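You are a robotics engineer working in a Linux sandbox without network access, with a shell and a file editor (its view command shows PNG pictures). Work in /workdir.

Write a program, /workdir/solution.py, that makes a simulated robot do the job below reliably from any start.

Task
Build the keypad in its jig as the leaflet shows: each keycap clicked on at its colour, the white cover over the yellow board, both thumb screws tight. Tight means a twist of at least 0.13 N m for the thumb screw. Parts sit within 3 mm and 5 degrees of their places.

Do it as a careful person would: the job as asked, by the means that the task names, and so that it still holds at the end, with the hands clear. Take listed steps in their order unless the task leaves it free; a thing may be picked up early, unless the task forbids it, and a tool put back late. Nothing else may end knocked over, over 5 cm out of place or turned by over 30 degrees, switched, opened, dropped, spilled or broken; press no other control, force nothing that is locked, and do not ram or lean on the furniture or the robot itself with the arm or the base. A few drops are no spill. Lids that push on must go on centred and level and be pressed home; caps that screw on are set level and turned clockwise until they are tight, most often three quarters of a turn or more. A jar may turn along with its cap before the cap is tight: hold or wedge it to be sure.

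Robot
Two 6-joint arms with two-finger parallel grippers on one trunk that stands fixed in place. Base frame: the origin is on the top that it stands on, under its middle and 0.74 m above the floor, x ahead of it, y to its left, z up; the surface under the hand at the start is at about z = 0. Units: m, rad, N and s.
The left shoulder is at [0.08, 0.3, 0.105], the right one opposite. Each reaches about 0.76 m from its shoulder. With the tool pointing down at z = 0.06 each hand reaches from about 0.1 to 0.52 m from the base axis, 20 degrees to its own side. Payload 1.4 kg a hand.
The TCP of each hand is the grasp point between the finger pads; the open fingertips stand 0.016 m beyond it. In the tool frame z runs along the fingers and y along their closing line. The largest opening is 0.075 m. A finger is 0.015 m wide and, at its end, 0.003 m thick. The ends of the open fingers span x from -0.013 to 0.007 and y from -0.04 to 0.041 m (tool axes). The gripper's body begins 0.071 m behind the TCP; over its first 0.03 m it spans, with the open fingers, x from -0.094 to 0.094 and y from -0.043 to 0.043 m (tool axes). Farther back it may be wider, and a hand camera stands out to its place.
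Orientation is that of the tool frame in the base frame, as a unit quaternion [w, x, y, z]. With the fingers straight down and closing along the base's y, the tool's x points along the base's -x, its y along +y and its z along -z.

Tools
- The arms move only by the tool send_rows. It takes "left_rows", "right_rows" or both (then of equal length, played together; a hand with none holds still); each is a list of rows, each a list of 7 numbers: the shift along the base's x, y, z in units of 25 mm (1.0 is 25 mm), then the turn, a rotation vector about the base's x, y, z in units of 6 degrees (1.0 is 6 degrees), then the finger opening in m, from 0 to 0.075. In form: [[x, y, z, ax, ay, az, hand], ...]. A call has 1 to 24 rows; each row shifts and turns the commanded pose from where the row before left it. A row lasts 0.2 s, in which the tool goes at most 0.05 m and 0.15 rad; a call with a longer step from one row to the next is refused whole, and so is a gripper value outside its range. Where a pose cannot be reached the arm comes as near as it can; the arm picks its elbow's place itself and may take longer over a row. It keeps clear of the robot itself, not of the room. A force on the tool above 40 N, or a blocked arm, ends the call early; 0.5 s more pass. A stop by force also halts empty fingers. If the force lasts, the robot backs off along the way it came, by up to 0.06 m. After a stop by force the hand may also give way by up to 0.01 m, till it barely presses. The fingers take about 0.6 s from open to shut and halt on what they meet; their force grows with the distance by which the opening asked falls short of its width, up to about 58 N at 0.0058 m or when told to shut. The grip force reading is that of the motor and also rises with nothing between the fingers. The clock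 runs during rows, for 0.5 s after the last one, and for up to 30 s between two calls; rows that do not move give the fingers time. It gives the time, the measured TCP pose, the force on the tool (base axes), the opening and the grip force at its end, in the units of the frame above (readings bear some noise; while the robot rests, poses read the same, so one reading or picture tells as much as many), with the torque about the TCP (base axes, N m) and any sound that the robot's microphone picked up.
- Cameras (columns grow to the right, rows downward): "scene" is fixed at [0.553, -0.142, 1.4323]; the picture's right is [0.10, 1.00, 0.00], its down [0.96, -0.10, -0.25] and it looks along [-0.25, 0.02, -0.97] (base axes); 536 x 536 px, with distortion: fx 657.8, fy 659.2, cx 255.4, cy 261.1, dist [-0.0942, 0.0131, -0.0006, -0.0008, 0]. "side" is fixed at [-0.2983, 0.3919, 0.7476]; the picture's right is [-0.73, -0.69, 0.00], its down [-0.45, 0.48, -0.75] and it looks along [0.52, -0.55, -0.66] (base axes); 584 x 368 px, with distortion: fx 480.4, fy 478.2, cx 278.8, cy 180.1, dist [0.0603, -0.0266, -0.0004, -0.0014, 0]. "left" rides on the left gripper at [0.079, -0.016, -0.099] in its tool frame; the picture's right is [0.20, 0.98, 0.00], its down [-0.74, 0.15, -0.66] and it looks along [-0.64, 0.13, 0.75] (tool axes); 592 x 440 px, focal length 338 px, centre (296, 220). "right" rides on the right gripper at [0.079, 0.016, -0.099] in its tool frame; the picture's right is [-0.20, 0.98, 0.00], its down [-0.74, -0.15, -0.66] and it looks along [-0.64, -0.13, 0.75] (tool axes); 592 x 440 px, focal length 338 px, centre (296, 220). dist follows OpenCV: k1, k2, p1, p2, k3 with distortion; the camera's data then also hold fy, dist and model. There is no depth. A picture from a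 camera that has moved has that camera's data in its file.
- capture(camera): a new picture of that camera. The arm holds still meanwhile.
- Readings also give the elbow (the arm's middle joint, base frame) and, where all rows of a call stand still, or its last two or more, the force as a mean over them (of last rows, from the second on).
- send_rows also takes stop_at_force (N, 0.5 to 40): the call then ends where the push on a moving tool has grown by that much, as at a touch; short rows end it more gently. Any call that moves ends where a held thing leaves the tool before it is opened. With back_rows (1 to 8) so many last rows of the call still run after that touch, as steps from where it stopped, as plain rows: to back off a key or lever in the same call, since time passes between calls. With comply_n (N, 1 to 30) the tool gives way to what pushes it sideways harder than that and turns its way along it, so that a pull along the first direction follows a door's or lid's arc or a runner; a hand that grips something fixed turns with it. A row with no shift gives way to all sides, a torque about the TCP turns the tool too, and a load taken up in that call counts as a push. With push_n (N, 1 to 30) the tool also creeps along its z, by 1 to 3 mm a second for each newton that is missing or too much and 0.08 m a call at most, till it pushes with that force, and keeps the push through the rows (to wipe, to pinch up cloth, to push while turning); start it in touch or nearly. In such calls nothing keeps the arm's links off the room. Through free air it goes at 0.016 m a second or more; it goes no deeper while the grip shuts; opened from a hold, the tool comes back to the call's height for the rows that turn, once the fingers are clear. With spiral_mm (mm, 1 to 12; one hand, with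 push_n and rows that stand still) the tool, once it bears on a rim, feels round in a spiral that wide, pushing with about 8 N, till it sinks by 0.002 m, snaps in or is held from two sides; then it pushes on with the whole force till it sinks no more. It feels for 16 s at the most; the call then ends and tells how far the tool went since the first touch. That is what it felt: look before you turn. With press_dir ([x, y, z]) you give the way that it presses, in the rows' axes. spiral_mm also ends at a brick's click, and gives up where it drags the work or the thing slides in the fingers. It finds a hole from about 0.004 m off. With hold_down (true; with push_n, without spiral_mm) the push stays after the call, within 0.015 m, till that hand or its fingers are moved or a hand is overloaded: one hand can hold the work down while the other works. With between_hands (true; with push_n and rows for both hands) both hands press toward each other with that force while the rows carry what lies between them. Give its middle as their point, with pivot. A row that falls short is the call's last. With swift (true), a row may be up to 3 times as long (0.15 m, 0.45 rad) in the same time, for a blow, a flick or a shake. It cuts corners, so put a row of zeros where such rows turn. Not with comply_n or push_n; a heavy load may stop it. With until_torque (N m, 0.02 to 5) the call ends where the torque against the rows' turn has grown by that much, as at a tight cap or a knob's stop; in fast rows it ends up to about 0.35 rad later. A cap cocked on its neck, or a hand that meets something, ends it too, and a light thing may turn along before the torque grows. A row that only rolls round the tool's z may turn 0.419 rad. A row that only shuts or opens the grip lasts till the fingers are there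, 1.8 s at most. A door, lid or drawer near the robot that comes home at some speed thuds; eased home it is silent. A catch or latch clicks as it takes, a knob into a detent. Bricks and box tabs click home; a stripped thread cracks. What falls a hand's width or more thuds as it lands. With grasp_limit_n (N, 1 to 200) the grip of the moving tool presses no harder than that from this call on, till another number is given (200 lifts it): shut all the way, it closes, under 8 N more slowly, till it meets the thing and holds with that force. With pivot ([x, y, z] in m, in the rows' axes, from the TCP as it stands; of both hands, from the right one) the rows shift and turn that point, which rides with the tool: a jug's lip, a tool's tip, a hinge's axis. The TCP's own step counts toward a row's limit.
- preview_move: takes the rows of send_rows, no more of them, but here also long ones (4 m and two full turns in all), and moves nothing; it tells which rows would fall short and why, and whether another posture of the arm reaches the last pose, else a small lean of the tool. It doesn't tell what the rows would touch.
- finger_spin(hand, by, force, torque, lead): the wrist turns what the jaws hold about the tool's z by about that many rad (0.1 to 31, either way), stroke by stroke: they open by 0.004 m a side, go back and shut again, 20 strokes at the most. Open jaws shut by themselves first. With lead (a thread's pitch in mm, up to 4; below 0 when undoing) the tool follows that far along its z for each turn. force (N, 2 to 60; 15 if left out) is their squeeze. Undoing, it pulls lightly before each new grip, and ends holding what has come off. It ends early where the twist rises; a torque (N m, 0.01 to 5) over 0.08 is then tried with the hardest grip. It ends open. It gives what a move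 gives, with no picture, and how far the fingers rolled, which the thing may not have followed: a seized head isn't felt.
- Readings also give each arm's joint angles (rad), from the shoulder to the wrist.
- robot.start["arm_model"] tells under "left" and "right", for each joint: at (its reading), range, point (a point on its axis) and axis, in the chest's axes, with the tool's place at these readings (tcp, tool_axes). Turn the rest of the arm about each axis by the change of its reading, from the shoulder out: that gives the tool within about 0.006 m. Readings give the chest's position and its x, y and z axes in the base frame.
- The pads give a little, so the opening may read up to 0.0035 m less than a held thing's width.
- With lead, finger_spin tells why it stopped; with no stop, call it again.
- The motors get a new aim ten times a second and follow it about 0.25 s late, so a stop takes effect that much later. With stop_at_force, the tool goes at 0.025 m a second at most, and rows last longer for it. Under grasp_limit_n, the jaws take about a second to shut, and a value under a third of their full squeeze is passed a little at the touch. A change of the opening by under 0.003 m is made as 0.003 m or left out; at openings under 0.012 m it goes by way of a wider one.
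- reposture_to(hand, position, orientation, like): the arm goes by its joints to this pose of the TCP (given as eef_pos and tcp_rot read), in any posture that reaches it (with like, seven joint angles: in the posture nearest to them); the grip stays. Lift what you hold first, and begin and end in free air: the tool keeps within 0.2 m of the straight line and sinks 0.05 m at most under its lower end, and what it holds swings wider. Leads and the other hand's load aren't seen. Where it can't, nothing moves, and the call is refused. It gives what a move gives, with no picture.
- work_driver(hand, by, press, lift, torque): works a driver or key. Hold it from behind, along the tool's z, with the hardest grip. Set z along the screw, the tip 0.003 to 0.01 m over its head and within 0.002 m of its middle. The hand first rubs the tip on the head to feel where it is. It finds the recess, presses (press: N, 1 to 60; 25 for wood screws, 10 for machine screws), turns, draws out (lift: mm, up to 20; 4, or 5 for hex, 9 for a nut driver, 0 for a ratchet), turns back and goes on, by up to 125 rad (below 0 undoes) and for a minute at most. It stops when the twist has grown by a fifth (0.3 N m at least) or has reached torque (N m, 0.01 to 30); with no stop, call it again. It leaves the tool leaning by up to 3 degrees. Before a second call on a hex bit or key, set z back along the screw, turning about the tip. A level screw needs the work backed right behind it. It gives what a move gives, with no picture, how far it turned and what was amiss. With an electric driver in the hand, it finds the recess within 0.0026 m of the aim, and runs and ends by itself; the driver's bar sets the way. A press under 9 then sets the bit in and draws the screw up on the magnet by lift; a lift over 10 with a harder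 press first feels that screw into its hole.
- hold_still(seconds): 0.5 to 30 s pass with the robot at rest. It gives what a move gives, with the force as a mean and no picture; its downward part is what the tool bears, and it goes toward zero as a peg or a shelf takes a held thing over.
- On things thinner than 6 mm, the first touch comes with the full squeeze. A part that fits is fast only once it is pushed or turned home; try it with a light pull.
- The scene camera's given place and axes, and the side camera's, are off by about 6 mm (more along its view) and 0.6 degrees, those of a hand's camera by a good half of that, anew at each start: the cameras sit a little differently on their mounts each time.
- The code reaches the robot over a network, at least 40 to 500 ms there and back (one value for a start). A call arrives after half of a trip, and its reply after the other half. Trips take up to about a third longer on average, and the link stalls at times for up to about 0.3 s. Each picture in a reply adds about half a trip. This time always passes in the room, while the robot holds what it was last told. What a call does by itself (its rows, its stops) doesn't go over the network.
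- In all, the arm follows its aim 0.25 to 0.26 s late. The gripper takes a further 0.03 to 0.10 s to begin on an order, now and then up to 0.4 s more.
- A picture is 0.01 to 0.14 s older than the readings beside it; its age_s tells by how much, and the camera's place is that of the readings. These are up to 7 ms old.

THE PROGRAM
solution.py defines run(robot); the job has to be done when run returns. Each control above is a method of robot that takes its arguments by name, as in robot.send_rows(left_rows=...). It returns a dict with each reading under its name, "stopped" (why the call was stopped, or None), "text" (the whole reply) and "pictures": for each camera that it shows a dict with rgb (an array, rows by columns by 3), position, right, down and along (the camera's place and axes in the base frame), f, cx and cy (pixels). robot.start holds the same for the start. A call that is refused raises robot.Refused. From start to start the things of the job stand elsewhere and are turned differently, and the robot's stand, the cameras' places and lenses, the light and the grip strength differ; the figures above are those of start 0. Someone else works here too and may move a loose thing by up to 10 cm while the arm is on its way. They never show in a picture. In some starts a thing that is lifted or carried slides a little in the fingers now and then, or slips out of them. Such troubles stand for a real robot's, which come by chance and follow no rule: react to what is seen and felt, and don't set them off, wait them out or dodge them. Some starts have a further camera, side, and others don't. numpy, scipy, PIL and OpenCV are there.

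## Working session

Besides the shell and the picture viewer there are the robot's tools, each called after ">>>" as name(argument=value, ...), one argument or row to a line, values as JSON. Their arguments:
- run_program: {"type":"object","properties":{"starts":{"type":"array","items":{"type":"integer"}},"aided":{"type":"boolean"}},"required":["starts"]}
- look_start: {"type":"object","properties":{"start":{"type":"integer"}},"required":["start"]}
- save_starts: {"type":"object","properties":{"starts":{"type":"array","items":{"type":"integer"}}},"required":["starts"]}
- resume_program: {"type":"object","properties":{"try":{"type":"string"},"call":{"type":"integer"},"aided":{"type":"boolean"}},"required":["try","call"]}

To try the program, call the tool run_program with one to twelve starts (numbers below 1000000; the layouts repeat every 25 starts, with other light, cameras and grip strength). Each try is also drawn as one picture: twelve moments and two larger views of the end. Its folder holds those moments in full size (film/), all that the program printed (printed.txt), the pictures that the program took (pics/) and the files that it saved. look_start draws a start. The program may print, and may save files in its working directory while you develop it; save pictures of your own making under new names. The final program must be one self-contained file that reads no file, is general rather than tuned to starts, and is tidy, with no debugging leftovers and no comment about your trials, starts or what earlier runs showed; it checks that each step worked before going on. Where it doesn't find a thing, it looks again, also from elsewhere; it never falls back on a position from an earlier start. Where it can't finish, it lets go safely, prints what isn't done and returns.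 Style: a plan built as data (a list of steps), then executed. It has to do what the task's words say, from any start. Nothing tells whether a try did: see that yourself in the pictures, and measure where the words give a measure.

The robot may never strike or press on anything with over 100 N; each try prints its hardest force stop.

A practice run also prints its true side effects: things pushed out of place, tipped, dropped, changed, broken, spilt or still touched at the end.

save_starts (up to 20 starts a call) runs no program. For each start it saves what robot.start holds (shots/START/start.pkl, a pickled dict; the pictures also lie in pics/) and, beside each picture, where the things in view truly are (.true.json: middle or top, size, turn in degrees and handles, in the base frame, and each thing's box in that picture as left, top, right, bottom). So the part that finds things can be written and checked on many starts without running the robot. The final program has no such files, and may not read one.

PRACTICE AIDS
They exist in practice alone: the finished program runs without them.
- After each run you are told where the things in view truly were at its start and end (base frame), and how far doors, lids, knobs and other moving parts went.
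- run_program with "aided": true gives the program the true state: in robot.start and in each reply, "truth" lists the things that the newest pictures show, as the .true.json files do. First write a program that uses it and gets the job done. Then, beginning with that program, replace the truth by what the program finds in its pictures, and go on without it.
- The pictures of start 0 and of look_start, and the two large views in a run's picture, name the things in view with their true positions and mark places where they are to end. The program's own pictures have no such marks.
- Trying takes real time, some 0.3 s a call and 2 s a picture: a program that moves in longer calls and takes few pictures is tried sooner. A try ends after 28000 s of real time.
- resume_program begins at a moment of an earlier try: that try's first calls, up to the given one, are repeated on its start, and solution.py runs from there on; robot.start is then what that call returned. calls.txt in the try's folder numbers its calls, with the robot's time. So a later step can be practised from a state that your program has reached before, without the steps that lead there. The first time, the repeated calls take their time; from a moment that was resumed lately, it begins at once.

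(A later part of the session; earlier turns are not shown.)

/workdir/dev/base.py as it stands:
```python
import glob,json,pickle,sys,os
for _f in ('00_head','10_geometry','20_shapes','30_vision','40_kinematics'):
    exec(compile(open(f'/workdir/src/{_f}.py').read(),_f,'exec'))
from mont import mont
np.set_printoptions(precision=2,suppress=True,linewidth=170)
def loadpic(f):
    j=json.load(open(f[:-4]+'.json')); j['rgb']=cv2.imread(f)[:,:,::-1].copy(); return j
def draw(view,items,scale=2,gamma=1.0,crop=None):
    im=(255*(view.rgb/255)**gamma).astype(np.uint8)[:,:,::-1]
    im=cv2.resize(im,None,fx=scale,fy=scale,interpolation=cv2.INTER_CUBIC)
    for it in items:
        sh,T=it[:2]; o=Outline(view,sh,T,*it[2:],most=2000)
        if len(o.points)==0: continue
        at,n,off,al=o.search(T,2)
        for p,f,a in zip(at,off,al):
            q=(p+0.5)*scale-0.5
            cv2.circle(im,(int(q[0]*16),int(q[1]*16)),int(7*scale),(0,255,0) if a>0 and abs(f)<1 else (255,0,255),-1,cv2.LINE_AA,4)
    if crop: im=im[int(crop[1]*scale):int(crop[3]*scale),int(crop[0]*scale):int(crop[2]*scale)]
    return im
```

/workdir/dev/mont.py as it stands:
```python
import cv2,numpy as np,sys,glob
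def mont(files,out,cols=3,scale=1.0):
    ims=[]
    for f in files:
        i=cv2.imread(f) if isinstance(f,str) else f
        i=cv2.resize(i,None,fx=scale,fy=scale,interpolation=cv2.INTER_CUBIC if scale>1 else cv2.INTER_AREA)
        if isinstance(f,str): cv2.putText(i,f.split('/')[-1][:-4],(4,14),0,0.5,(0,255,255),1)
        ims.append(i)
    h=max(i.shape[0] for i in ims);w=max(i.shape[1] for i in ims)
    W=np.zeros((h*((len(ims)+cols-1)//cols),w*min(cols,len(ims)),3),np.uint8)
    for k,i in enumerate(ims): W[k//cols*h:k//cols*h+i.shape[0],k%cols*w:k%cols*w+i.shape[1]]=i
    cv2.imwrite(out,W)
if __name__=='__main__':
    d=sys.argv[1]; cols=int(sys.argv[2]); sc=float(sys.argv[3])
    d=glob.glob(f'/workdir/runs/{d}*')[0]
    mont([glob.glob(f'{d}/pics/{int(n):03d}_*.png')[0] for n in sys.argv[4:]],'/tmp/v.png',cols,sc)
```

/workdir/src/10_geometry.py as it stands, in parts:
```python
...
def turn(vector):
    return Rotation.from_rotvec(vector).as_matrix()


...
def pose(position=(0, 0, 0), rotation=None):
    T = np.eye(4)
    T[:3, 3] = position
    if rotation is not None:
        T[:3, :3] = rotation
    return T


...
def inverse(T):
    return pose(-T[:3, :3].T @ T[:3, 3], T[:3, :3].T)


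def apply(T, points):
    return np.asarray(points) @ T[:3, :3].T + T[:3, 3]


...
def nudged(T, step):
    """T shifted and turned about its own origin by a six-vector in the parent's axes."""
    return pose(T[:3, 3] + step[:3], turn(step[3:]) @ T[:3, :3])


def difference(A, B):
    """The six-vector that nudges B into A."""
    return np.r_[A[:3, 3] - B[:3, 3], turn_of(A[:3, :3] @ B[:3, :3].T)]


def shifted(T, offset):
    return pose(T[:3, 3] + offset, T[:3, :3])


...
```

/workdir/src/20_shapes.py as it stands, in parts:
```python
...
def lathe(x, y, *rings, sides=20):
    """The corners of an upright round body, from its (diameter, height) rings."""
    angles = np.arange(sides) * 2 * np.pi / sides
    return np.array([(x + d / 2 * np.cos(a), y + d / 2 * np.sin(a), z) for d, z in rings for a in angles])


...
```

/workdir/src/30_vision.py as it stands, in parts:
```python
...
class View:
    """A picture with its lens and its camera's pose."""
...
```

View /tmp/v.png

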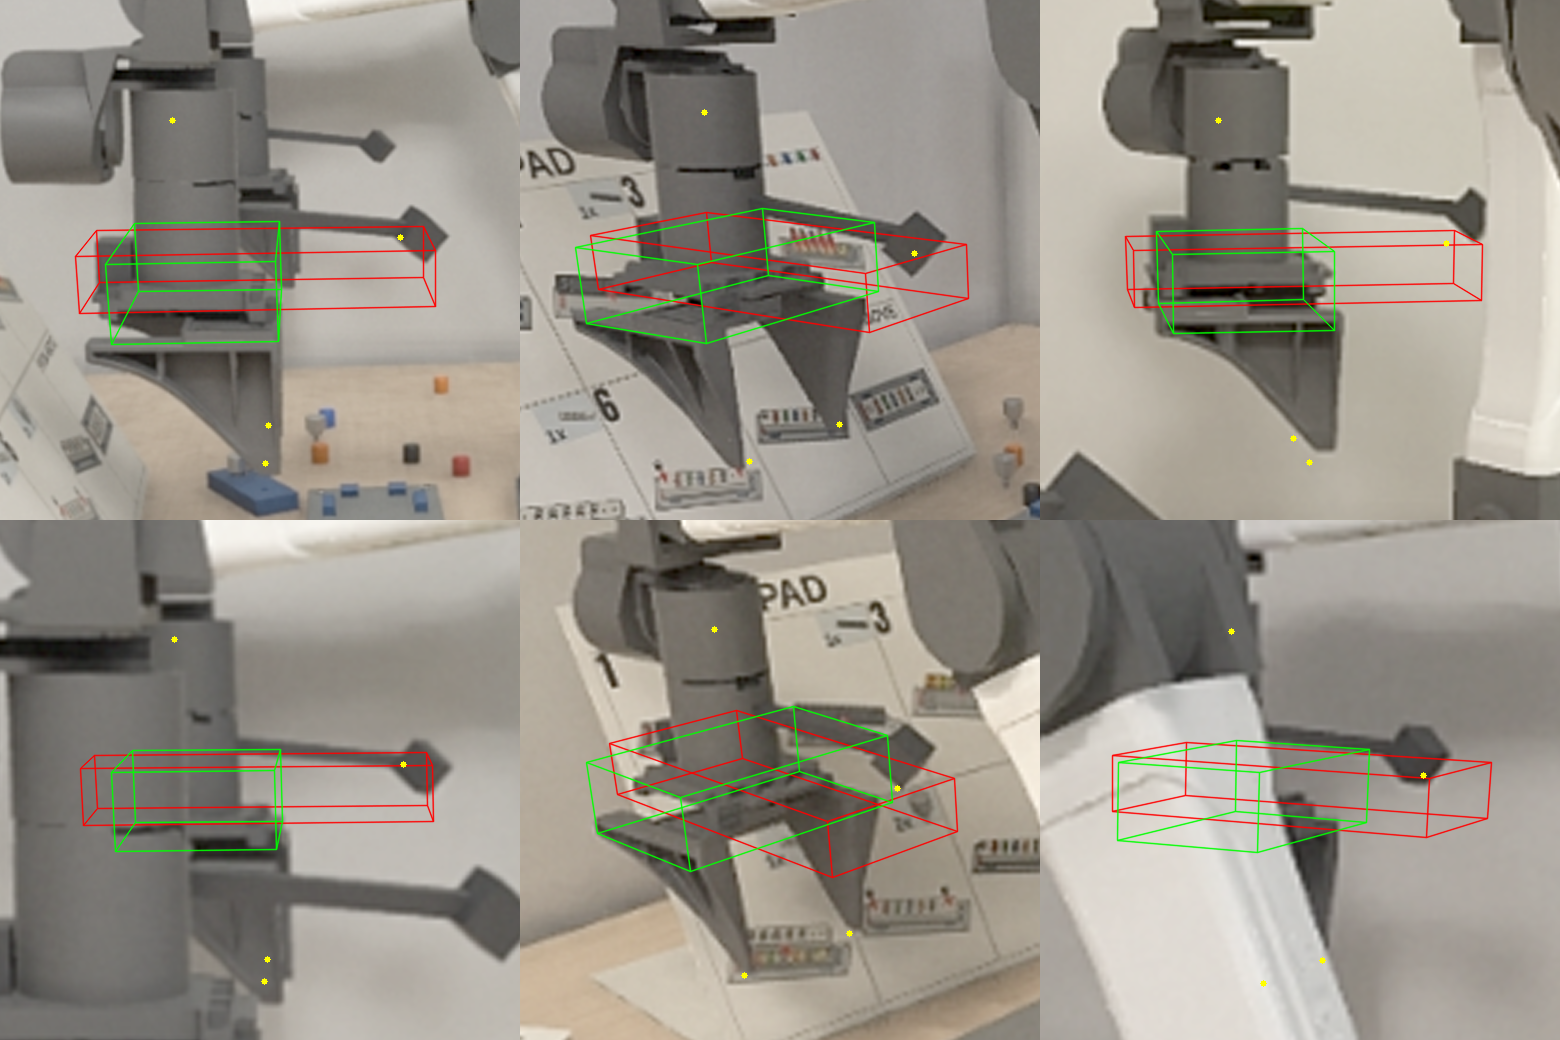

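```bash
cd /workdir
cat > src/40_kinematics.py <<'E'
# ---------------------------------------------------------------- arm kinematics

SIDES = dict(left=1, right=-1)
AXES = np.eye(3)[[2, 1, 1, 1, 0, 2]]
LINKS = np.array([(0.02, 0, 0), (0, 0, 0.264), (-0.06, 0, 0.245), (0, 0, 0.074), (0, 0, 0), (0.044, 0, 0.1663)])
LIMITS = np.array([(-2.58, 2.58), (-1.53, 2.05), (0.3, 3.05), (-1.535, 1.535), (-1.53, 1.53), (-2.059, 2.059)])
FOREARM, KINK = np.hypot(*LINKS[2, ::2]), np.arctan2(*LINKS[2, ::2])
DOWN = np.diag([-1.0, 1.0, -1.0])


def shoulder(side):
    return np.array([0.06, 0.3 * SIDES[side], 0.105])


def link_frames(side, joints, flaws=None):
    """The poses at the six joints and, last, of the tool; each can have a small flaw, in its own axes."""
    frames, T = [], pose(shoulder(side))
    for n, rotation in enumerate(turn(AXES * joints[:, None])):
        frames.append(T if flaws is None else T @ flaws[n])
        T = frames[-1] @ pose(rotation @ LINKS[n], rotation)
    return frames + [T if flaws is None else T @ flaws[6]]


def posture_of(side, T):
    """A tool pose as swing, radius of the wrist, height of the tool, pitch, sideways lean and roll."""
    x, y, _ = apply(T, -LINKS[5]) - shoulder(side)
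    radius = np.hypot(x, y)
    out, across = (x * T[0, :3] + y * T[1, :3]) / radius, (x * T[1, :3] - y * T[0, :3]) / radius
    return np.array([np.arctan2(y, x), radius, T[2, 3], np.arctan2(out[2], T[2, 2]) % (2 * np.pi),
                     -np.arcsin(np.clip(across[2], -1, 1)), np.arctan2(across[0], across[1])])


def pose_of(side, posture):
    swing, radius, height, pitch, lean, roll = posture
    rotation = Rotation.from_euler("ZYX", (swing, pitch, lean)).as_matrix() @ turn(UP * roll)
    x, y, _ = shoulder(side) + radius * np.array([np.cos(swing), np.sin(swing), 0]) + rotation @ LINKS[5]
    return pose((x, y, height), rotation)


def joints_for(side, T):
    """The joint angles that put the tool at T; where it is too far, the elbow is past its limit."""
    swing, radius, height, pitch, lean, roll = posture_of(side, T)
    r = radius - LINKS[0, 0] - LINKS[3, 2] * np.sin(pitch)
    z = height - T[2, :3] @ LINKS[5] - shoulder(side)[2] - LINKS[3, 2] * np.cos(pitch)
    upper = LINKS[1, 2]
    bend = np.arccos(np.clip((r * r + z * z - upper ** 2 - FOREARM ** 2) / (2 * upper * FOREARM), -1, 1))
    lift = np.arctan2(r, z) - np.arctan2(FOREARM * np.sin(bend), upper + FOREARM * np.cos(bend))
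    return np.array([swing, lift, bend - KINK, pitch - lift - bend + KINK, lean, roll])


def slack(joints):
    """How far the joints are from their nearest limit, in rad."""
    return min((joints - LIMITS[:, 0]).min(), (LIMITS[:, 1] - joints).min())
E
cat > src/50_parts.py <<'E'
# ---------------------------------------------------------------- the parts, in mm, with +x toward the cable gland

KEY_COLOURS = ("red", "green", "blue", "orange", "black")
KEYS = [(colour, -74 + 32 * n, y) for n, colour in enumerate(KEY_COLOURS) for y in (-12.5, 12.5)]
ENDS = (-1, 1)


def guide(middle, length, face, top, across=False):
    """A chamfered block of the jig, whose inner face is that far from the jig's middle."""
    profile = [(0, 8), (0, top - 2), (2.6, top), (9.8, top), (9.8, 8)]
    corners = np.array([(middle + end * length / 2, face + np.sign(face) * u, z) for end in ENDS for u, z in profile])
    return corners[:, [1, 0, 2]] if across else corners


def mark(x, y, diameter, z, sides=20):
    return lathe(x, y, (diameter, z), (diameter, z + 0.02), sides=sides), "hole"


def jig_solids():
    yield box(0, 0, 300, 99.6, 0, 8), "plate"
    yield guide(0, 49.8, -123, 17.6, across=True), "stop"
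    for end in ENDS:
        yield guide(18 * end, 13.8, 123, 15.8, across=True), "guide"
        for side in ENDS:
            yield guide(95.2 * end, 29.8, 28.9 * side, 15.8), "guide"


def case_solids():
    yield box(0, 0, 244, 56, 0, 2.5, 4), "floor"
    yield box(128.5, 0, 13, 11, 2, 12), "steel"
    for end in ENDS:
        yield box(0, 26.5 * end, 238, 3, 0, 12), "case"
        yield box(120.5 * end, 0, 3, 50, 0, 12), "case"
        yield box(116.5 * end, 0, 4.3, 47.6, 2, 17), "case"
        yield lathe(106 * end, 0, (12, 2), (12, 30.4)), "case"
        yield lathe(106 * end, 0, (12, 30.4), (12, 30.5)), "brass"
        yield mark(106 * end, 0, 5.2, 30.5, 12)
        for x in (-88, 0, 88):
            yield lathe(x, 14.5 * end, (8.8, 2), (8.8, 14.7), sides=16), "case"


def board_solids():
    yield box(0, 0, 190, 46, 0, 1.6), "yellow"
    yield box(76, 2.9, 8.8, 26, 1.6, 11.4), "mint"
    for end in ENDS:
        yield mark(88 * end, -14.1, 4.0, 1.6, 12)
    for colour, x, y in KEYS:
        yield box(x, y, 21.2, 18, 1.6, 1.62, 1.5), colour
        yield box(x, y, 11.9, 11.9, 1.6, 5.35), "black"
        yield box(x, y, 11.9, 11.9, 5.35, 5.4), "steel"
        yield lathe(x, y, (4, 5.4), (4, 8.9), (2.5, 10.4), sides=8), "stem"


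def cover_solids():
    yield box(0, 0, 244, 56, 0, 23, 4), "white"
    for end in ENDS:
        yield mark(106 * end, 0, 6.7, 23, 12)
    for colour, x, y in KEYS:
        yield mark(x, y, 16.7, 23)
    for colour, x, y in KEYS[::2]:
        yield box(x, 0, 21.8, 3, 23, 23.02), colour


def cap_solids(colour):
    yield lathe(0, 0, (15, 0), (15, 14.5), (14.2, 15.6), (12.5, 16), sides=28), colour


def screw_solids():
    yield lathe(0, 0, (6, 0), (6, 14), sides=12), "steel"
    yield lathe(0, 0, (18, 14), (18, 26), sides=28), "steel"


def finger_solids(width):
    sections = [(5, -5.2, 0.3, 3.25, 16.2), (6, -26, 0.4, 6.9, -10), (6, -62, 4, 25.6, -55)]
    for side in ENDS:
        rings = [[(x, side * (width / 2 + y), z) for x, y in ((near, gap), (near, back), (far, gap), (far, gap + 1.5))]
                 for near, far, gap, back, z in sections]
        yield np.array(rings[0] + rings[1]), "finger"
        yield np.array(rings[1] + rings[2]), "finger"
E
cat > src/60_arm.py <<'E'
# ---------------------------------------------------------------- the arms

STICTION = np.array([2.5, 4.0, 4.5, 5.0, 7.0, 8.0]) * 0.001
OPEN = 0.075


class Arm:
    """One arm. Its poses are true ones: the readings, corrected by the flaws that the pictures reveal."""

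    DOUBT = np.array([(7, 7, 5, 1.1, 1.1, 1.6)] + [(0.3, 0.3, 0.3, 0.3, 1.5, 0.3)] * 3 + [
        (0.3, 0.3, 0.3, 1.5, 0.3, 0.3), (0.3, 0.3, 0.3, 0.3, 0.3, 1.5), (0.7, 0.7, 0.7, 0.25, 0.25, 0.25),
        (0.6, 0.6, 0.6, 0.15, 0.15, 0.15)]) * np.repeat([MM, np.radians(1)], 3)

    def __init__(self, robot, side):
        self.robot, self.side, self.error = robot, side, np.zeros((8, 6))
        self.note(robot.start)
        self.aim, self.opening = self.joints.copy(), self.width
        self.mount = inverse(self.reading) @ View(robot.start["pictures"][side]).T

    def note(self, reply):
        w, *xyz = reply[self.side + "_tcp_rot"]
        self.reading = pose(reply[self.side + "_eef_pos"], Rotation.from_quat([*xyz, w]).as_matrix())
        self.joints = joints_for(self.side, self.reading)
        self.width, self.force = reply[self.side + "_width"], np.array(reply[self.side + "_ft_force"])
        self.reply = reply

    def frames(self, joints):
        flaws = [pose(e[:3], turn(e[3:])) for e in self.error]
        frames = link_frames(self.side, joints, flaws)
        return frames + [frames[-1] @ flaws[-1]]

    @property
    def T(self):
        return self.frames(self.joints)[-1]

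    def joints_at(self, T):
        """The joint readings at which the tool truly is at T."""
        nominal = T
        for _ in range(4):
            joints = joints_for(self.side, nominal)
            nominal = nudged(link_frames(self.side, joints)[-1], difference(T, self.frames(joints)[-1]))
        return joints_for(self.side, nominal)

    def play(self, poses, still=1, **options):
        """Send the commanded pose through these nominal poses."""
        last, rows = link_frames(self.side, self.aim)[-1], []
        for T in poses:
            step = difference(T, last)
            rows.append([*(step[:3] / 0.025), *(np.degrees(step[3:]) / 6), self.opening])
            last = T
        rows += [[0.0] * 6 + [self.opening]] * still
        for first in range(0, len(rows), 24):
            self.note(self.robot.send_rows(**{self.side + "_rows": rows[first:first + 24]}, **options))
            if self.reply["stopped"]:
                break
        self.aim = joints_for(self.side, last)

    def command(self, joints):
        """What to command so that friction leaves the joints there."""
        way = joints - self.joints
        return np.where(abs(way) > 0.0007, joints + STICTION * np.sign(way), self.aim)

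    def glide(self, joints, speed=1.0, straight=True, **options):
        start, goal = (link_frames(self.side, q)[-1] for q in (self.aim, self.command(joints)))
        self.play(path(self.side, start, goal, speed, straight), **options)


def path(side, start, goal, speed=1.0, straight=True):
    """Poses from start to goal, a row apart, easing in and out: on a line, or swinging with the arm."""
    step, a, b = difference(goal, start), posture_of(side, start), posture_of(side, goal)

    def at(share):
        return nudged(start, step * share) if straight else pose_of(side, a + (b - a) * share)

    probes = [at(share) for share in np.linspace(0, 1, 7)]
    pieces = np.array([difference(B, A) for A, B in zip(probes, probes[1:])])
    rows = 6 * max(norm(pieces[:, :3], axis=1).max() / 0.045, norm(pieces[:, 3:], axis=1).max() / 0.14) / speed
    pace = np.ones(int(np.ceil(rows)) + (rows > 1))
    pace[[0, -1]] = 0.5
    return [at(share) for share in np.cumsum(pace) / pace.sum()]
E
sed -i "s/'40_kinematics')/'40_kinematics','50_parts','60_arm')/" dev/base.py
cat > dev/mk.sh <<'E'
#!/bin/bash
# usage: mk.sh body.py  -> solution.py from the src parts plus a body
cd /workdir; cat src/[0-8]*.py "$@" > solution.py; python3 -m py_compile solution.py
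E
chmod +x dev/mk.sh
cat > /tmp/body.py <<'E'
import pickle,time
def run(robot):
    np.set_printoptions(precision=1,suppress=True,linewidth=170)
    log=[]
    def cap(a,name):
        o=robot.capture(camera=name); p=o['pictures'][name]
        log.append(dict(cam=name,pic={k:v for k,v in p.items() if k!='rgb'},jpg=cv2.imencode('.png',np.asarray(p['rgb']))[1],reading=a.reading,width=a.width,truth=o.get('truth')))
    t=time.time()
    arms=[Arm(robot,s) for s in SIDES]
    for a in arms:
        s=SIDES[a.side]
        for k,az in enumerate((15,-20,-55,-88,50)):
            T=pose_of(a.side,(np.radians(az*s),0.19,0.15,np.pi,0,0))
            a.glide(joints_for(a.side,T),straight=False)
            cap(a,a.side); a.opening=0.004
            if a.reply['stopped'] or norm(difference(a.reading,T)[:3])>0.004: print(a.side,az,a.reply['stopped'],difference(a.reading,T)*1e3)
    cap(a,'scene')
    pickle.dump(log,open('survey.pkl','wb')); print('time',time.time()-t,a.reply['clock'])
    if 'TEST' in globals():
        a=arms[0]; rng=np.random.default_rng(1); rec=[]
        for k in range(8):
            T=pose((0.33+rng.uniform(-.1,.05),0.2+rng.uniform(-.15,.2),0.09),turn(UP*rng.uniform(-1,1))@DOWN)
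            out=[]
            for G,st in((T,False),(T,True),(T,True),(shifted(T,[0.002,-0.001,-0.02]),True),(shifted(T,[0.002,-0.001,-0.02]),True),(shifted(T,[0.002,-0.001,-0.028]),True),(shifted(T,[0.003,-0.0005,-0.028]),True)):
                q0=a.joints; a.glide(joints_for(a.side,G),straight=st); d=difference(a.reading,G); out.append(str(d[:3]*1e3)); rec.append((q0,a.aim,a.joints,joints_for(a.side,G)))
            print(*out)
        pickle.dump(rec,open('rec.pkl','wb'))
E
echo "TEST=1" | cat /tmp/body.py - > /tmp/body2.py; dev/mk.sh /tmp/body2.py
```

```text
(no output)
```

>>> run_program(
  starts=[2],
  aided=true,
)

```text
start 2: the program crashed; ended at 0 s after 1 calls; force stops 0; side effects: none; picture: runs/008_start2/film.png
truly, at the start (base frame, m): grey keypad case middle [0.158, 0.092, 0.016], turned -81.0 degrees; yellow keypad board middle [0.242, 0.36, 0.019], turned -96.0 degrees; white keypad cover middle [0.499, 0.341, 0.011], turned 158.0 degrees; red keycap middle [0.235, -0.154, 0.008], turned -179.0 degrees; red keycap middle [0.365, -0.093, 0.008], turned -102.0 degrees; green keycap middle [0.262, -0.025, 0.008], turned -97.0 degrees; green keycap middle [0.299, -0.225, 0.008], turned -15.0 degrees; blue keycap middle [0.238, -0.245, 0.008], turned -120.0 degrees; blue keycap middle [0.205, -0.1, 0.008], turned -179.0 degrees; orange keycap middle [0.263, -0.118, 0.008], turned -115.0 degrees; orange keycap middle [0.171, -0.381, 0.008], turned -149.0 degrees; black keycap middle [0.273, -0.174, 0.008], turned -167.0 degrees; black keycap middle [0.183, -0.173, 0.008], turned -75.0 degrees; thumb screw middle [0.386, -0.223, 0.017], turned -96.0 degrees; thumb screw middle [0.382, -0.267, 0.017], turned -96.0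 degrees; screw block middle [0.384, -0.245, 0.007], turned -96.0 degrees
truly, at the end (base frame, m): grey keypad case middle [0.158, 0.092, 0.016], turned -81.0 degrees; yellow keypad board middle [0.242, 0.36, 0.019], turned -96.0 degrees; white keypad cover middle [0.499, 0.341, 0.011], turned 158.0 degrees; red keycap middle [0.235, -0.154, 0.008], turned -179.0 degrees; red keycap middle [0.365, -0.093, 0.008], turned -102.0 degrees; green keycap middle [0.262, -0.025, 0.008], turned -97.0 degrees; green keycap middle [0.299, -0.225, 0.008], turned -15.0 degrees; blue keycap middle [0.238, -0.245, 0.008], turned -120.0 degrees; blue keycap middle [0.205, -0.1, 0.008], turned -179.0 degrees; orange keycap middle [0.263, -0.118, 0.008], turned -115.0 degrees; orange keycap middle [0.171, -0.381, 0.008], turned -149.0 degrees; black keycap middle [0.273, -0.174, 0.008], turned -167.0 degrees; black keycap middle [0.183, -0.173, 0.008], turned -75.0 degrees; thumb screw middle [0.386, -0.223, 0.017], turned -96.0 degrees; thumb screw middle [0.382, -0.267, 0.017], turned -96.0 degrees; screw block middle [0.384, -0.245, 0.007], turned -96.0 degrees
Traceback (most recent call last):
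  File "solution.py", line 531, in run
    a.glide(joints_for(a.side,T),straight=False)
    ~~~~~~~^^^^^^^^^^^^^^^^^^^^^^^^^^^^^^^^^^^^^
  File "solution.py", line 502, in glide
    self.play(path(self.side, start, goal, speed, straight), **options)
    ~~~~~~~~~^^^^^^^^^^^^^^^^^^^^^^^^^^^^^^^^^^^^^^^^^^^^^^^^^^^^^^^^^^
  File "solution.py", line 490, in play
    self.note(self.robot.send_rows(**{self.side + "_rows": rows[first:first + 24]}, **options))
              ~~~~~~~~~~~~~~~~~~~~^^^^^^^^^^^^^^^^^^^^^^^^^^^^^^^^^^^^^^^^^^^^^^^^^^^^^^^^^^^^
Refused: 0.0751 is not a number from 0 to 0.075
```

```bash
cd /workdir && sed -i 's/self.aim, self.opening = self.joints.copy(), self.width/self.aim, self.opening = self.joints.copy(), min(self.width, OPEN)/' src/60_arm.py && dev/mk.sh /tmp/body2.py
```

```text
(no output)
```

>>> run_program(
  starts=[2],
)

```text
start 2: the program ran to its end; ended at 114 s after 77 calls; force stops 0; side effects: none; picture: runs/009_start2/film.png
truly, at the start (base frame, m): grey keypad case middle [0.158, 0.092, 0.016], turned -81.0 degrees; yellow keypad board middle [0.242, 0.36, 0.019], turned -96.0 degrees; white keypad cover middle [0.499, 0.341, 0.011], turned 158.0 degrees; red keycap middle [0.235, -0.154, 0.008], turned -179.0 degrees; red keycap middle [0.365, -0.093, 0.008], turned -102.0 degrees; green keycap middle [0.262, -0.025, 0.008], turned -97.0 degrees; green keycap middle [0.299, -0.225, 0.008], turned -15.0 degrees; blue keycap middle [0.238, -0.245, 0.008], turned -120.0 degrees; blue keycap middle [0.205, -0.1, 0.008], turned -179.0 degrees; orange keycap middle [0.263, -0.118, 0.008], turned -115.0 degrees; orange keycap middle [0.171, -0.381, 0.008], turned -149.0 degrees; black keycap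 middle [0.273, -0.174, 0.008], turned -167.0 degrees; black keycap middle [0.183, -0.173, 0.008], turned -75.0 degrees; thumb screw middle [0.386, -0.223, 0.017], turned -96.0 degrees; thumb screw middle [0.382, -0.267, 0.017], turned -96.0 degrees; screw block middle [0.384, -0.245, 0.007], turned -96.0 degrees
truly, at the end (base frame, m): grey keypad case middle [0.158, 0.092, 0.016], turned -81.0 degrees; yellow keypad board middle [0.242, 0.36, 0.019], turned -96.0 degrees; white keypad cover middle [0.499, 0.341, 0.011], turned 158.0 degrees; red keycap middle [0.235, -0.154, 0.008], turned -179.0 degrees; red keycap middle [0.365, -0.093, 0.008], turned -102.0 degrees; green keycap middle [0.262, -0.025, 0.008], turned -97.0 degrees; green keycap middle [0.299, -0.225, 0.008], turned -15.0 degrees; blue keycap middle [0.238, -0.245, 0.008], turned -120.0 degrees; blue keycap middle [0.205, -0.1, 0.008], turned -179.0 degrees; orange keycap middle [0.263, -0.118, 0.008], turned -115.0 degrees; orange keycap middle [0.171, -0.381, 0.008], turned -149.0 degrees; black keycap middle [0.273, -0.174, 0.008], turned -167.0 degrees; black keycap middle [0.183, -0.173, 0.008], turned -75.0 degrees; thumb screw middle [0.386, -0.223, 0.017], turned -96.0 degrees; thumb screw middle [0.382, -0.267, 0.017], turned -96.0 degrees; board rest middle [0.242, 0.36, 0.007], turned -96.0 degrees
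time 30.841992616653442 32.5
[ 0.  -2.1  0.2] [-2.7 -0.3 -2. ] [0.7 0.6 0.2] [-2.4 -1.   0.1] [-1.   0.7  0.8] [-2.3 -0.5  0. ] [-0.4 -0.5  0.8]
[ 1.  -2.1 -0.7] [ 0.6  0.9 -1.1] [-0.6 -0.1 -2.1] [-1.7 -0.1 -0.7] [0.2 0.4 0. ] [-1.5 -0.  -1.1] [ 2.  -0.9 -0.5]
[1.1 2.2 0.2] [ 0.  -0.4  0. ] [-0.3  1.1 -0.4] [-0.6  0.5 -0.8] [ 0.  -0.6 -0.7] [-0.5  2.3 -0.8] [-2.   0.6 -1.6]
[-2.   0.9  0.7] [-1.2  0.1  0.6] [-0.8  0.5  0.5] [-2.9  0.8  0. ] [-1.4 -0.3 -0.7] [-3.1  0.3 -1.1] [-0.3 -0.1 -0.3]
[ 0.6 -0.7  0.1] [-0.8  0.7 -0.1] [-1.1 -0.4  0. ] [-1.8 -0.9 -0.1] [-0.1 -0.1  0.2] [-2.   0.8  0.7] [-0.7 -0.7  0.6]
[ 0.5 -1.3  1.4] [-0.1  0.1 -0.3] [-0.3  0.6 -0.4] [-1.7  1.   0.2] [-2.1  0.7 -0.6] [-1.5  1.1 -0.9] [-1.2 -0.1  0.1]
[0.4 0.8 0. ] [-2.   0.5 -0.5] [ 1.4 -0.1  0.4] [-2.1 -0.1 -0.8] [ 1.9 -0.1  1. ] [-0.8  0.1 -0.4] [2.2 0.8 1. ]
[ 0.1  0.9 -0.3] [0.9 0.5 1. ] [-0.9  0.5 -0.4] [-0.8  0.9  0.2] [-1.  -1.1  0.2] [-0.4  0.4  0.4] [-1.6 -0.  -0.4]
```

```bash
cd /workdir && cat > /tmp/t11.py <<'E'
import sys; sys.path.insert(0,'/workdir/dev')
from base import *
rec=np.array(pickle.load(open(glob.glob(f'runs/{sys.argv[1]}*/rec.pkl')[0],'rb')))*1e3
np.set_printoptions(precision=1,suppress=True,linewidth=200,formatter={'float':lambda x:f'{x:6.1f}'})
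for i,(q0,aim,q,tg) in enumerate(rec[:28]):
    print(i%7,'push',np.clip(aim-q0,-999,999),'lag',aim-q)
E
python3 /tmp/t11.py 009
```

```text
0 push [-679.1  373.4  -74.9 -296.9    8.2  931.9] lag [  -1.3    4.5   -3.0   -8.8   -3.6    5.9]
1 push [   3.7    4.5    6.0   -8.8  -17.6  -10.1] lag [   2.2    4.8   -5.5   -4.7   -6.3   -9.7]
2 push [   2.2    4.8  -14.5   -4.7    7.7   -9.7] lag [  -1.1    1.2   -0.3   -5.8    4.3   -8.6]
3 push [ -10.8   22.5   66.7  -85.0   -9.7  -13.3] lag [  -0.8    7.0    0.9  -11.6   -7.3   -7.7]
4 push [   4.2    7.0   -8.1  -11.6   -7.3   -7.7] lag [  -0.4    5.8   -3.5   -9.5   -6.0   -7.8]
5 push [  -5.4   13.3   30.0  -41.5    8.0   -7.8] lag [  -4.5   10.7   -2.6   -6.7    3.6   -8.8]
6 push [  -3.4   14.7  -15.9   -6.3  -10.4   -8.8] lag [  -0.0    7.5   -5.2   -6.8   -5.3   -8.0]
0 push [-579.8  358.0 -566.4  213.9    8.7 -999.0] lag [   0.4   -1.9    1.4    6.9    1.3  -15.9]
1 push [   5.4   -9.9   10.4    6.9  -12.7  -15.9] lag [  -0.8   -8.9    6.6    4.0   -8.2  -10.1]
2 push [  -5.8   -8.9    6.6   -6.0   -8.2  -10.1] lag [  -1.8   -6.3   -1.1   -0.8   -8.2  -10.1]
3 push [  -1.8   17.8   54.9  -73.0   -8.2  -10.5] lag [  -0.0    7.7   -4.0   -2.0   -7.6   -8.7]
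4 push [   4.6    7.7  -13.0    8.0   -7.6   -8.7] lag [   1.3    3.9   -4.3    4.9   -7.0   -8.0]
5 push [  -3.7    8.3   30.2  -35.0   -7.0   -8.0] lag [  -0.8    2.5    1.2   -6.5   -7.0   -7.1]
6 push [   6.4    5.4  -12.1   -6.5   -7.0   11.1] lag [   2.9   -3.1    4.4   -6.2   -6.4    9.6]
0 push [ 100.1 -161.5  112.4   56.5   -6.4 -161.8] lag [  -3.6   -8.2   10.6    0.6   -5.8  -15.3]
1 push [  -8.6   -8.2   10.6   -9.4    8.2  -15.3] lag [  -1.1   -6.8    7.8   -7.4    6.3  -11.8]
2 push [   3.9   -6.8    7.8   -7.4    6.3  -11.8] lag [  -1.0   -7.4    6.4   -9.1    5.0  -12.7]
3 push [  -7.1   19.6   61.0  -82.7   -9.0  -13.8] lag [  -1.8   -3.0    9.3  -12.4   -4.1   -8.5]
4 push [  -1.8  -11.0    9.3  -12.4    9.9   -8.5] lag [  -1.6   -8.8    7.5   -6.9    5.6   -6.3]
5 push [   3.4    5.0   31.9  -37.2   -8.4    9.7] lag [  -3.2   -2.5    8.3  -13.1   -6.6    3.2]
6 push [  -6.0   -7.5    8.3  -12.0   -6.6  -10.7] lag [  -1.3   -4.3    1.5   -4.6   -5.2   -9.9]
0 push [ 375.1 -544.4  466.9   75.9    8.8  400.3] lag [  -4.4    0.1    3.3   -2.0    5.2    4.9]
1 push [  -9.4    8.1   -5.7  -12.0   -8.8  -11.1] lag [  -0.8    5.4   -3.9  -10.9   -4.8  -10.5]
2 push [   4.2    5.4   -3.9  -10.9    9.2  -10.5] lag [  -1.4    5.4   -4.0   -9.0    5.1  -12.1]
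3 push [ -11.6   27.2   68.0  -93.8   -8.9  -17.3] lag [  -4.4    7.6    0.2  -12.1   -4.7  -14.1]
4 push [  -4.4    7.6   -8.8  -12.1    9.3  -14.1] lag [  -2.0    5.1   -9.0   -5.7    5.1  -11.8]
5 push [  -2.0   12.8   26.3  -39.7   -8.9  -11.8] lag [  -2.5    5.3   -2.9   -8.8   -4.6  -10.3]
6 push [   4.4    9.4  -15.3   -9.5    9.4  -10.3] lag [   1.2    1.0   -4.0   -6.6    5.1   -9.4]
```

```bash
cd /workdir && cat > /tmp/body2.py <<'E'
import pickle,time
def run(robot):
    np.set_printoptions(precision=1,suppress=True,linewidth=200,formatter={'float':lambda x:f'{x:5.1f}'})
    a=Arm(robot,'left')
    T=pose((0.33,0.15,0.08),DOWN)
    def rep(tag):
        G=link_frames('left',a.aim)[-1]; print(tag,(a.aim-a.joints)*1e3,'off',difference(a.reading,G)[:3]*1e3,'at',difference(a.reading,T)[:3]*1e3,a.force)
    a.play(path('left',a.reading,T)); rep('go  ')
    for k in range(3): a.play([]); rep('zero')
    a.play([],still=10); rep('long')
    for k in range(8): a.play([shifted(T,[0.0004*(k+1),0,0])]); rep('+x  ')
    for k in range(4):
        a.play(path('left',a.reading,shifted(T,[0,0,0.02]))); a.play([shifted(T,[0,0,0.02-0.002*(i+1)]) for i in range(10)]); rep('down')
    for k in range(4):
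        q=joints_for('left',T)
        a.play([link_frames('left',q+STICTION*f*(-1)**k)[-1] for f in (3,-2.5,2,-1.6,1.3,-1,0.7,0)]); rep('dith')
    for k in range(3):
        a.play(path('left',a.reading,shifted(T,[0,0,0.02]))); a.play([shifted(T,[0,0,0.02-0.002*(i+1)]) for i in range(10)],stop_at_force=15); rep('stop')
    print(a.reply['text'])
E
dev/mk.sh /tmp/body2.py
```

```text
(no output)
```

>>> run_program(
  starts=[2],
  aided=true,
)

```text
start 2: the program ran to its end; ended at 59 s after 31 calls; force stops 0; side effects: none; picture: runs/010_start2/film.png
truly, at the start (base frame, m): grey keypad case middle [0.158, 0.092, 0.016], turned -81.0 degrees; yellow keypad board middle [0.242, 0.36, 0.019], turned -96.0 degrees; white keypad cover middle [0.499, 0.341, 0.011], turned 158.0 degrees; red keycap middle [0.235, -0.154, 0.008], turned -179.0 degrees; red keycap middle [0.365, -0.093, 0.008], turned -102.0 degrees; green keycap middle [0.262, -0.025, 0.008], turned -97.0 degrees; green keycap middle [0.299, -0.225, 0.008], turned -15.0 degrees; blue keycap middle [0.238, -0.245, 0.008], turned -120.0 degrees; blue keycap middle [0.205, -0.1, 0.008], turned -179.0 degrees; orange keycap middle [0.263, -0.118, 0.008], turned -115.0 degrees; orange keycap middle [0.171, -0.381, 0.008], turned -149.0 degrees; black keycap middle [0.273, -0.174, 0.008], turned -167.0 degrees; black keycap middle [0.183, -0.173, 0.008], turned -75.0 degrees; thumb screw middle [0.386, -0.223, 0.017], turned -96.0 degrees; thumb screw middle [0.382, -0.267, 0.017], turned -96.0 degrees; screw block middle [0.384, -0.245, 0.007], turned -96.0 degrees
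truly, at the end (base frame, m): grey keypad case middle [0.158, 0.092, 0.016], turned -81.0 degrees; yellow keypad board middle [0.242, 0.36, 0.019], turned -96.0 degrees; white keypad cover middle [0.499, 0.341, 0.011], turned 158.0 degrees; red keycap middle [0.235, -0.154, 0.008], turned -179.0 degrees; red keycap middle [0.365, -0.093, 0.008], turned -102.0 degrees; green keycap middle [0.262, -0.025, 0.008], turned -97.0 degrees; green keycap middle [0.299, -0.225, 0.008], turned -15.0 degrees; blue keycap middle [0.238, -0.245, 0.008], turned -120.0 degrees; blue keycap middle [0.205, -0.1, 0.008], turned -179.0 degrees; orange keycap middle [0.263, -0.118, 0.008], turned -115.0 degrees; orange keycap middle [0.171, -0.381, 0.008], turned -149.0 degrees; black keycap middle [0.273, -0.174, 0.008], turned -167.0 degrees; black keycap middle [0.183, -0.173, 0.008], turned -75.0 degrees; thumb screw middle [0.386, -0.223, 0.017], turned -96.0 degrees; thumb screw middle [0.382, -0.267, 0.017], turned -96.0 degrees; screw block middle [0.384, -0.245, 0.007], turned -96.0 degrees
f [ -2.3  -0.6   2.0] at [ -0.7  -0.6   2.0] [ -1.1   0.7  -0.1]
+x   [  1.9   6.6  -1.3  -8.1  -8.0  -4.1] off [ -2.8  -0.6   2.1] at [ -0.8  -0.6   2.1] [ -2.1   0.3   0.0]
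+x   [  2.0   4.5  -4.2  -3.2  -8.0  -4.0] off [ -2.5  -0.8   0.7] at [ -0.1  -0.8   0.7] [ -1.1   0.7  -0.1]
+x   [  2.4   5.6  -5.2  -3.2  -8.0  -3.6] off [ -2.8  -0.8   0.8] at [  0.0  -0.8   0.8] [ -2.1  -0.3   0.4]
+x   [  1.0   5.0  -5.7  -2.2  -8.0  -3.0] off [ -2.5  -0.5   0.5] at [  0.7  -0.5   0.5] [ -1.9   1.3  -0.9]
down [ -0.6  -0.7   5.1  -7.2  -8.0  -6.6] off [ -0.8  -0.6   1.3] at [ -0.8  -0.6   1.3] [ -0.4   0.2   0.9]
down [ -2.0   0.9   5.3  -9.1  -8.0  -8.0] off [ -0.9  -0.0   1.9] at [ -0.9   0.0   1.9] [ -0.9   0.7   1.4]
down [ -0.0   2.8   1.2  -6.9  -8.0  -8.0] off [ -1.7  -0.3   1.5] at [ -1.7  -0.3   1.5] [  0.2  -0.4   0.7]
down [  0.2   1.7   5.9  -8.6  -7.1  -5.8] off [ -0.9  -0.7   2.2] at [ -0.9  -0.7   2.2] [  0.3  -0.3   0.9]
dith [ -3.0  -5.6   9.1  -4.5  -7.1  -5.0] off [  1.1  -0.6   0.6] at [  1.1  -0.6   0.6] [ -0.4   1.5   0.3]
dith [  1.0  -5.8   4.2  -4.6  -0.8  -3.0] off [ -0.3  -0.2  -0.6] at [ -0.3  -0.2  -0.6] [ -1.3   0.9  -0.6]
dith [  1.0  -6.8   8.7  -7.3  -2.6   1.0] off [  0.1  -0.9   0.2] at [  0.1  -0.9   0.2] [ -1.6   0.6   0.1]
dith [  1.5  -4.7   5.4  -5.2   0.1   1.5] off [ -0.1  -0.5  -0.0] at [ -0.1  -0.5   0.0] [  0.0   0.2   0.1]
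stop [ -1.0  -1.1   4.4  -9.6  -0.8   1.0] off [ -0.9   0.6   1.0] at [ -0.9   0.6   1.0] [  0.0  -0.3   1.1]
stop [  0.7  -0.5   4.0  -9.8  -0.8   0.7] off [ -1.3   0.2   1.1] at [ -1.3   0.2   1.1] [ -0.3  -1.0   1.0]
stop [ -0.5  -3.2   8.3  -9.6   0.1   1.5] off [  0.0   0.1   1.2] at [  0.0   0.1   1.2] [ -0.4  -0.2   1.2]
clock: 59.2
left_eef_pos: [0.33, 0.1501, 0.0812]
left_tcp_rot: [-0.002, -0.001, 1.0, 0.001]
left_ft_force: [-0.4, -0.2, 1.2]
left_wrist_torque: [0.02, -0.02, 0.01]
left_width: 0.0751
left_gripper_force: 0.1
left_joint angles: [0.445, 0.305, 0.0, 1.648, 1.194, 1.571, 0.447]
left_elbow: [0.15, 0.257, 0.3571]
right_eef_pos: [0.399, -0.2964, 0.1302]
right_tcp_rot: [0.003, 0.004, 1.0, 0.004]
right_ft_force: [-0.3, 0.2, -0.1]
right_wrist_torque: [-0.02, -0.01, -0.01]
right_width: 0.0751
right_gripper_force: 0.1
right_joint angles: [0.005, 0.435, 0.0, 1.272, 1.429, 1.562, 0.014]
right_elbow: [0.1912, -0.299, 0.3452]
left joints allow a turn about the tool's z of: [2.618, -1.571]
chest position: [-0.0002, -0.0, 0.1053]
chest axes: [[1.0, 0.0, 0.0], [0.0, 1.0, 0.0], [0.0, 0.0, 1.0]]
```

```bash
cd /workdir && head -14 runs/010_start2/printed.txt && ls src dev
```

```text
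go   [  1.7   2.5   6.0 -13.2  -8.8 -10.3] off [ -2.2  -0.7   2.7] at [ -2.2  -0.7   2.7] [  2.3  -1.0   0.6]
zero [  2.3   3.0   5.4 -12.1  -6.2  -5.8] off [ -2.0  -0.7   2.6] at [ -2.0  -0.7   2.6] [  1.1  -0.6   0.6]
zero [  2.4   3.4   4.9 -12.0  -6.2  -5.6] off [ -2.1  -0.7   2.6] at [ -2.1  -0.7   2.6] [  1.4   0.0   0.5]
zero [  2.4   3.4   4.9 -12.0  -6.2  -5.6] off [ -2.1  -0.7   2.6] at [ -2.1  -0.7   2.6] [  1.5  -0.7  -0.8]
long [  2.3   3.9   4.3 -11.8  -6.2  -5.8] off [ -2.2  -0.6   2.6] at [ -2.2  -0.6   2.6] [  1.2   0.3   0.1]
+x   [  2.4   5.0   2.4 -11.1  -6.2  -5.7] off [ -2.5  -0.5   2.5] at [ -2.1  -0.5   2.5] [  1.1  -0.5   0.2]
+x   [  1.9   3.1   2.8  -8.8  -8.0  -6.1] off [ -2.0  -0.9   2.0] at [ -1.2  -0.9   2.0] [ -2.1   0.9   0.0]
+x   [  2.4   4.5   1.0  -8.4  -8.0  -5.6] off [ -2.4  -0.9   2.0] at [ -1.2  -0.9   2.0] [ -1.7   0.7  -1.1]
+x   [  1.3   4.8   0.6  -8.3  -8.0  -4.7] off [ -2.3  -0.6   2.0] at [ -0.7  -0.6   2.0] [ -1.1   0.7  -0.1]
+x   [  1.9   6.6  -1.3  -8.1  -8.0  -4.1] off [ -2.8  -0.6   2.1] at [ -0.8  -0.6   2.1] [ -2.1   0.3   0.0]
+x   [  2.0   4.5  -4.2  -3.2  -8.0  -4.0] off [ -2.5  -0.8   0.7] at [ -0.1  -0.8   0.7] [ -1.1   0.7  -0.1]
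+x   [  2.4   5.6  -5.2  -3.2  -8.0  -3.6] off [ -2.8  -0.8   0.8] at [  0.0  -0.8   0.8] [ -2.1  -0.3   0.4]
+x   [  1.0   5.0  -5.7  -2.2  -8.0  -3.0] off [ -2.5  -0.5   0.5] at [  0.7  -0.5   0.5] [ -1.9   1.3  -0.9]
down [ -0.6  -0.7   5.1  -7.2  -8.0  -6.6] off [ -0.8  -0.6   1.3] at [ -0.8  -0.6   1.3] [ -0.4   0.2   0.9]
dev:
ba.py
base.py
expl_head.py
kin0.py
mk.sh
models.py
mont.py
ortho.py

src:
00_head.py
10_geometry.py
20_shapes.py
30_vision.py
40_kinematics.py
50_parts.py
60_arm.py
```

```bash
cd /workdir && cat > /tmp/t12.py <<'E'
import sys; sys.path.insert(0,'/workdir/dev')
from base import *
log=pickle.load(open(glob.glob(f'runs/{sys.argv[1]}*/survey.pkl')[0],'rb'))
mont([cv2.imdecode(l['jpg'],1)[:,:,::-1].copy() for l in log],'/tmp/v.png',4,0.66)
E
python3 /tmp/t12.py 009
```

```text
(no output)
```

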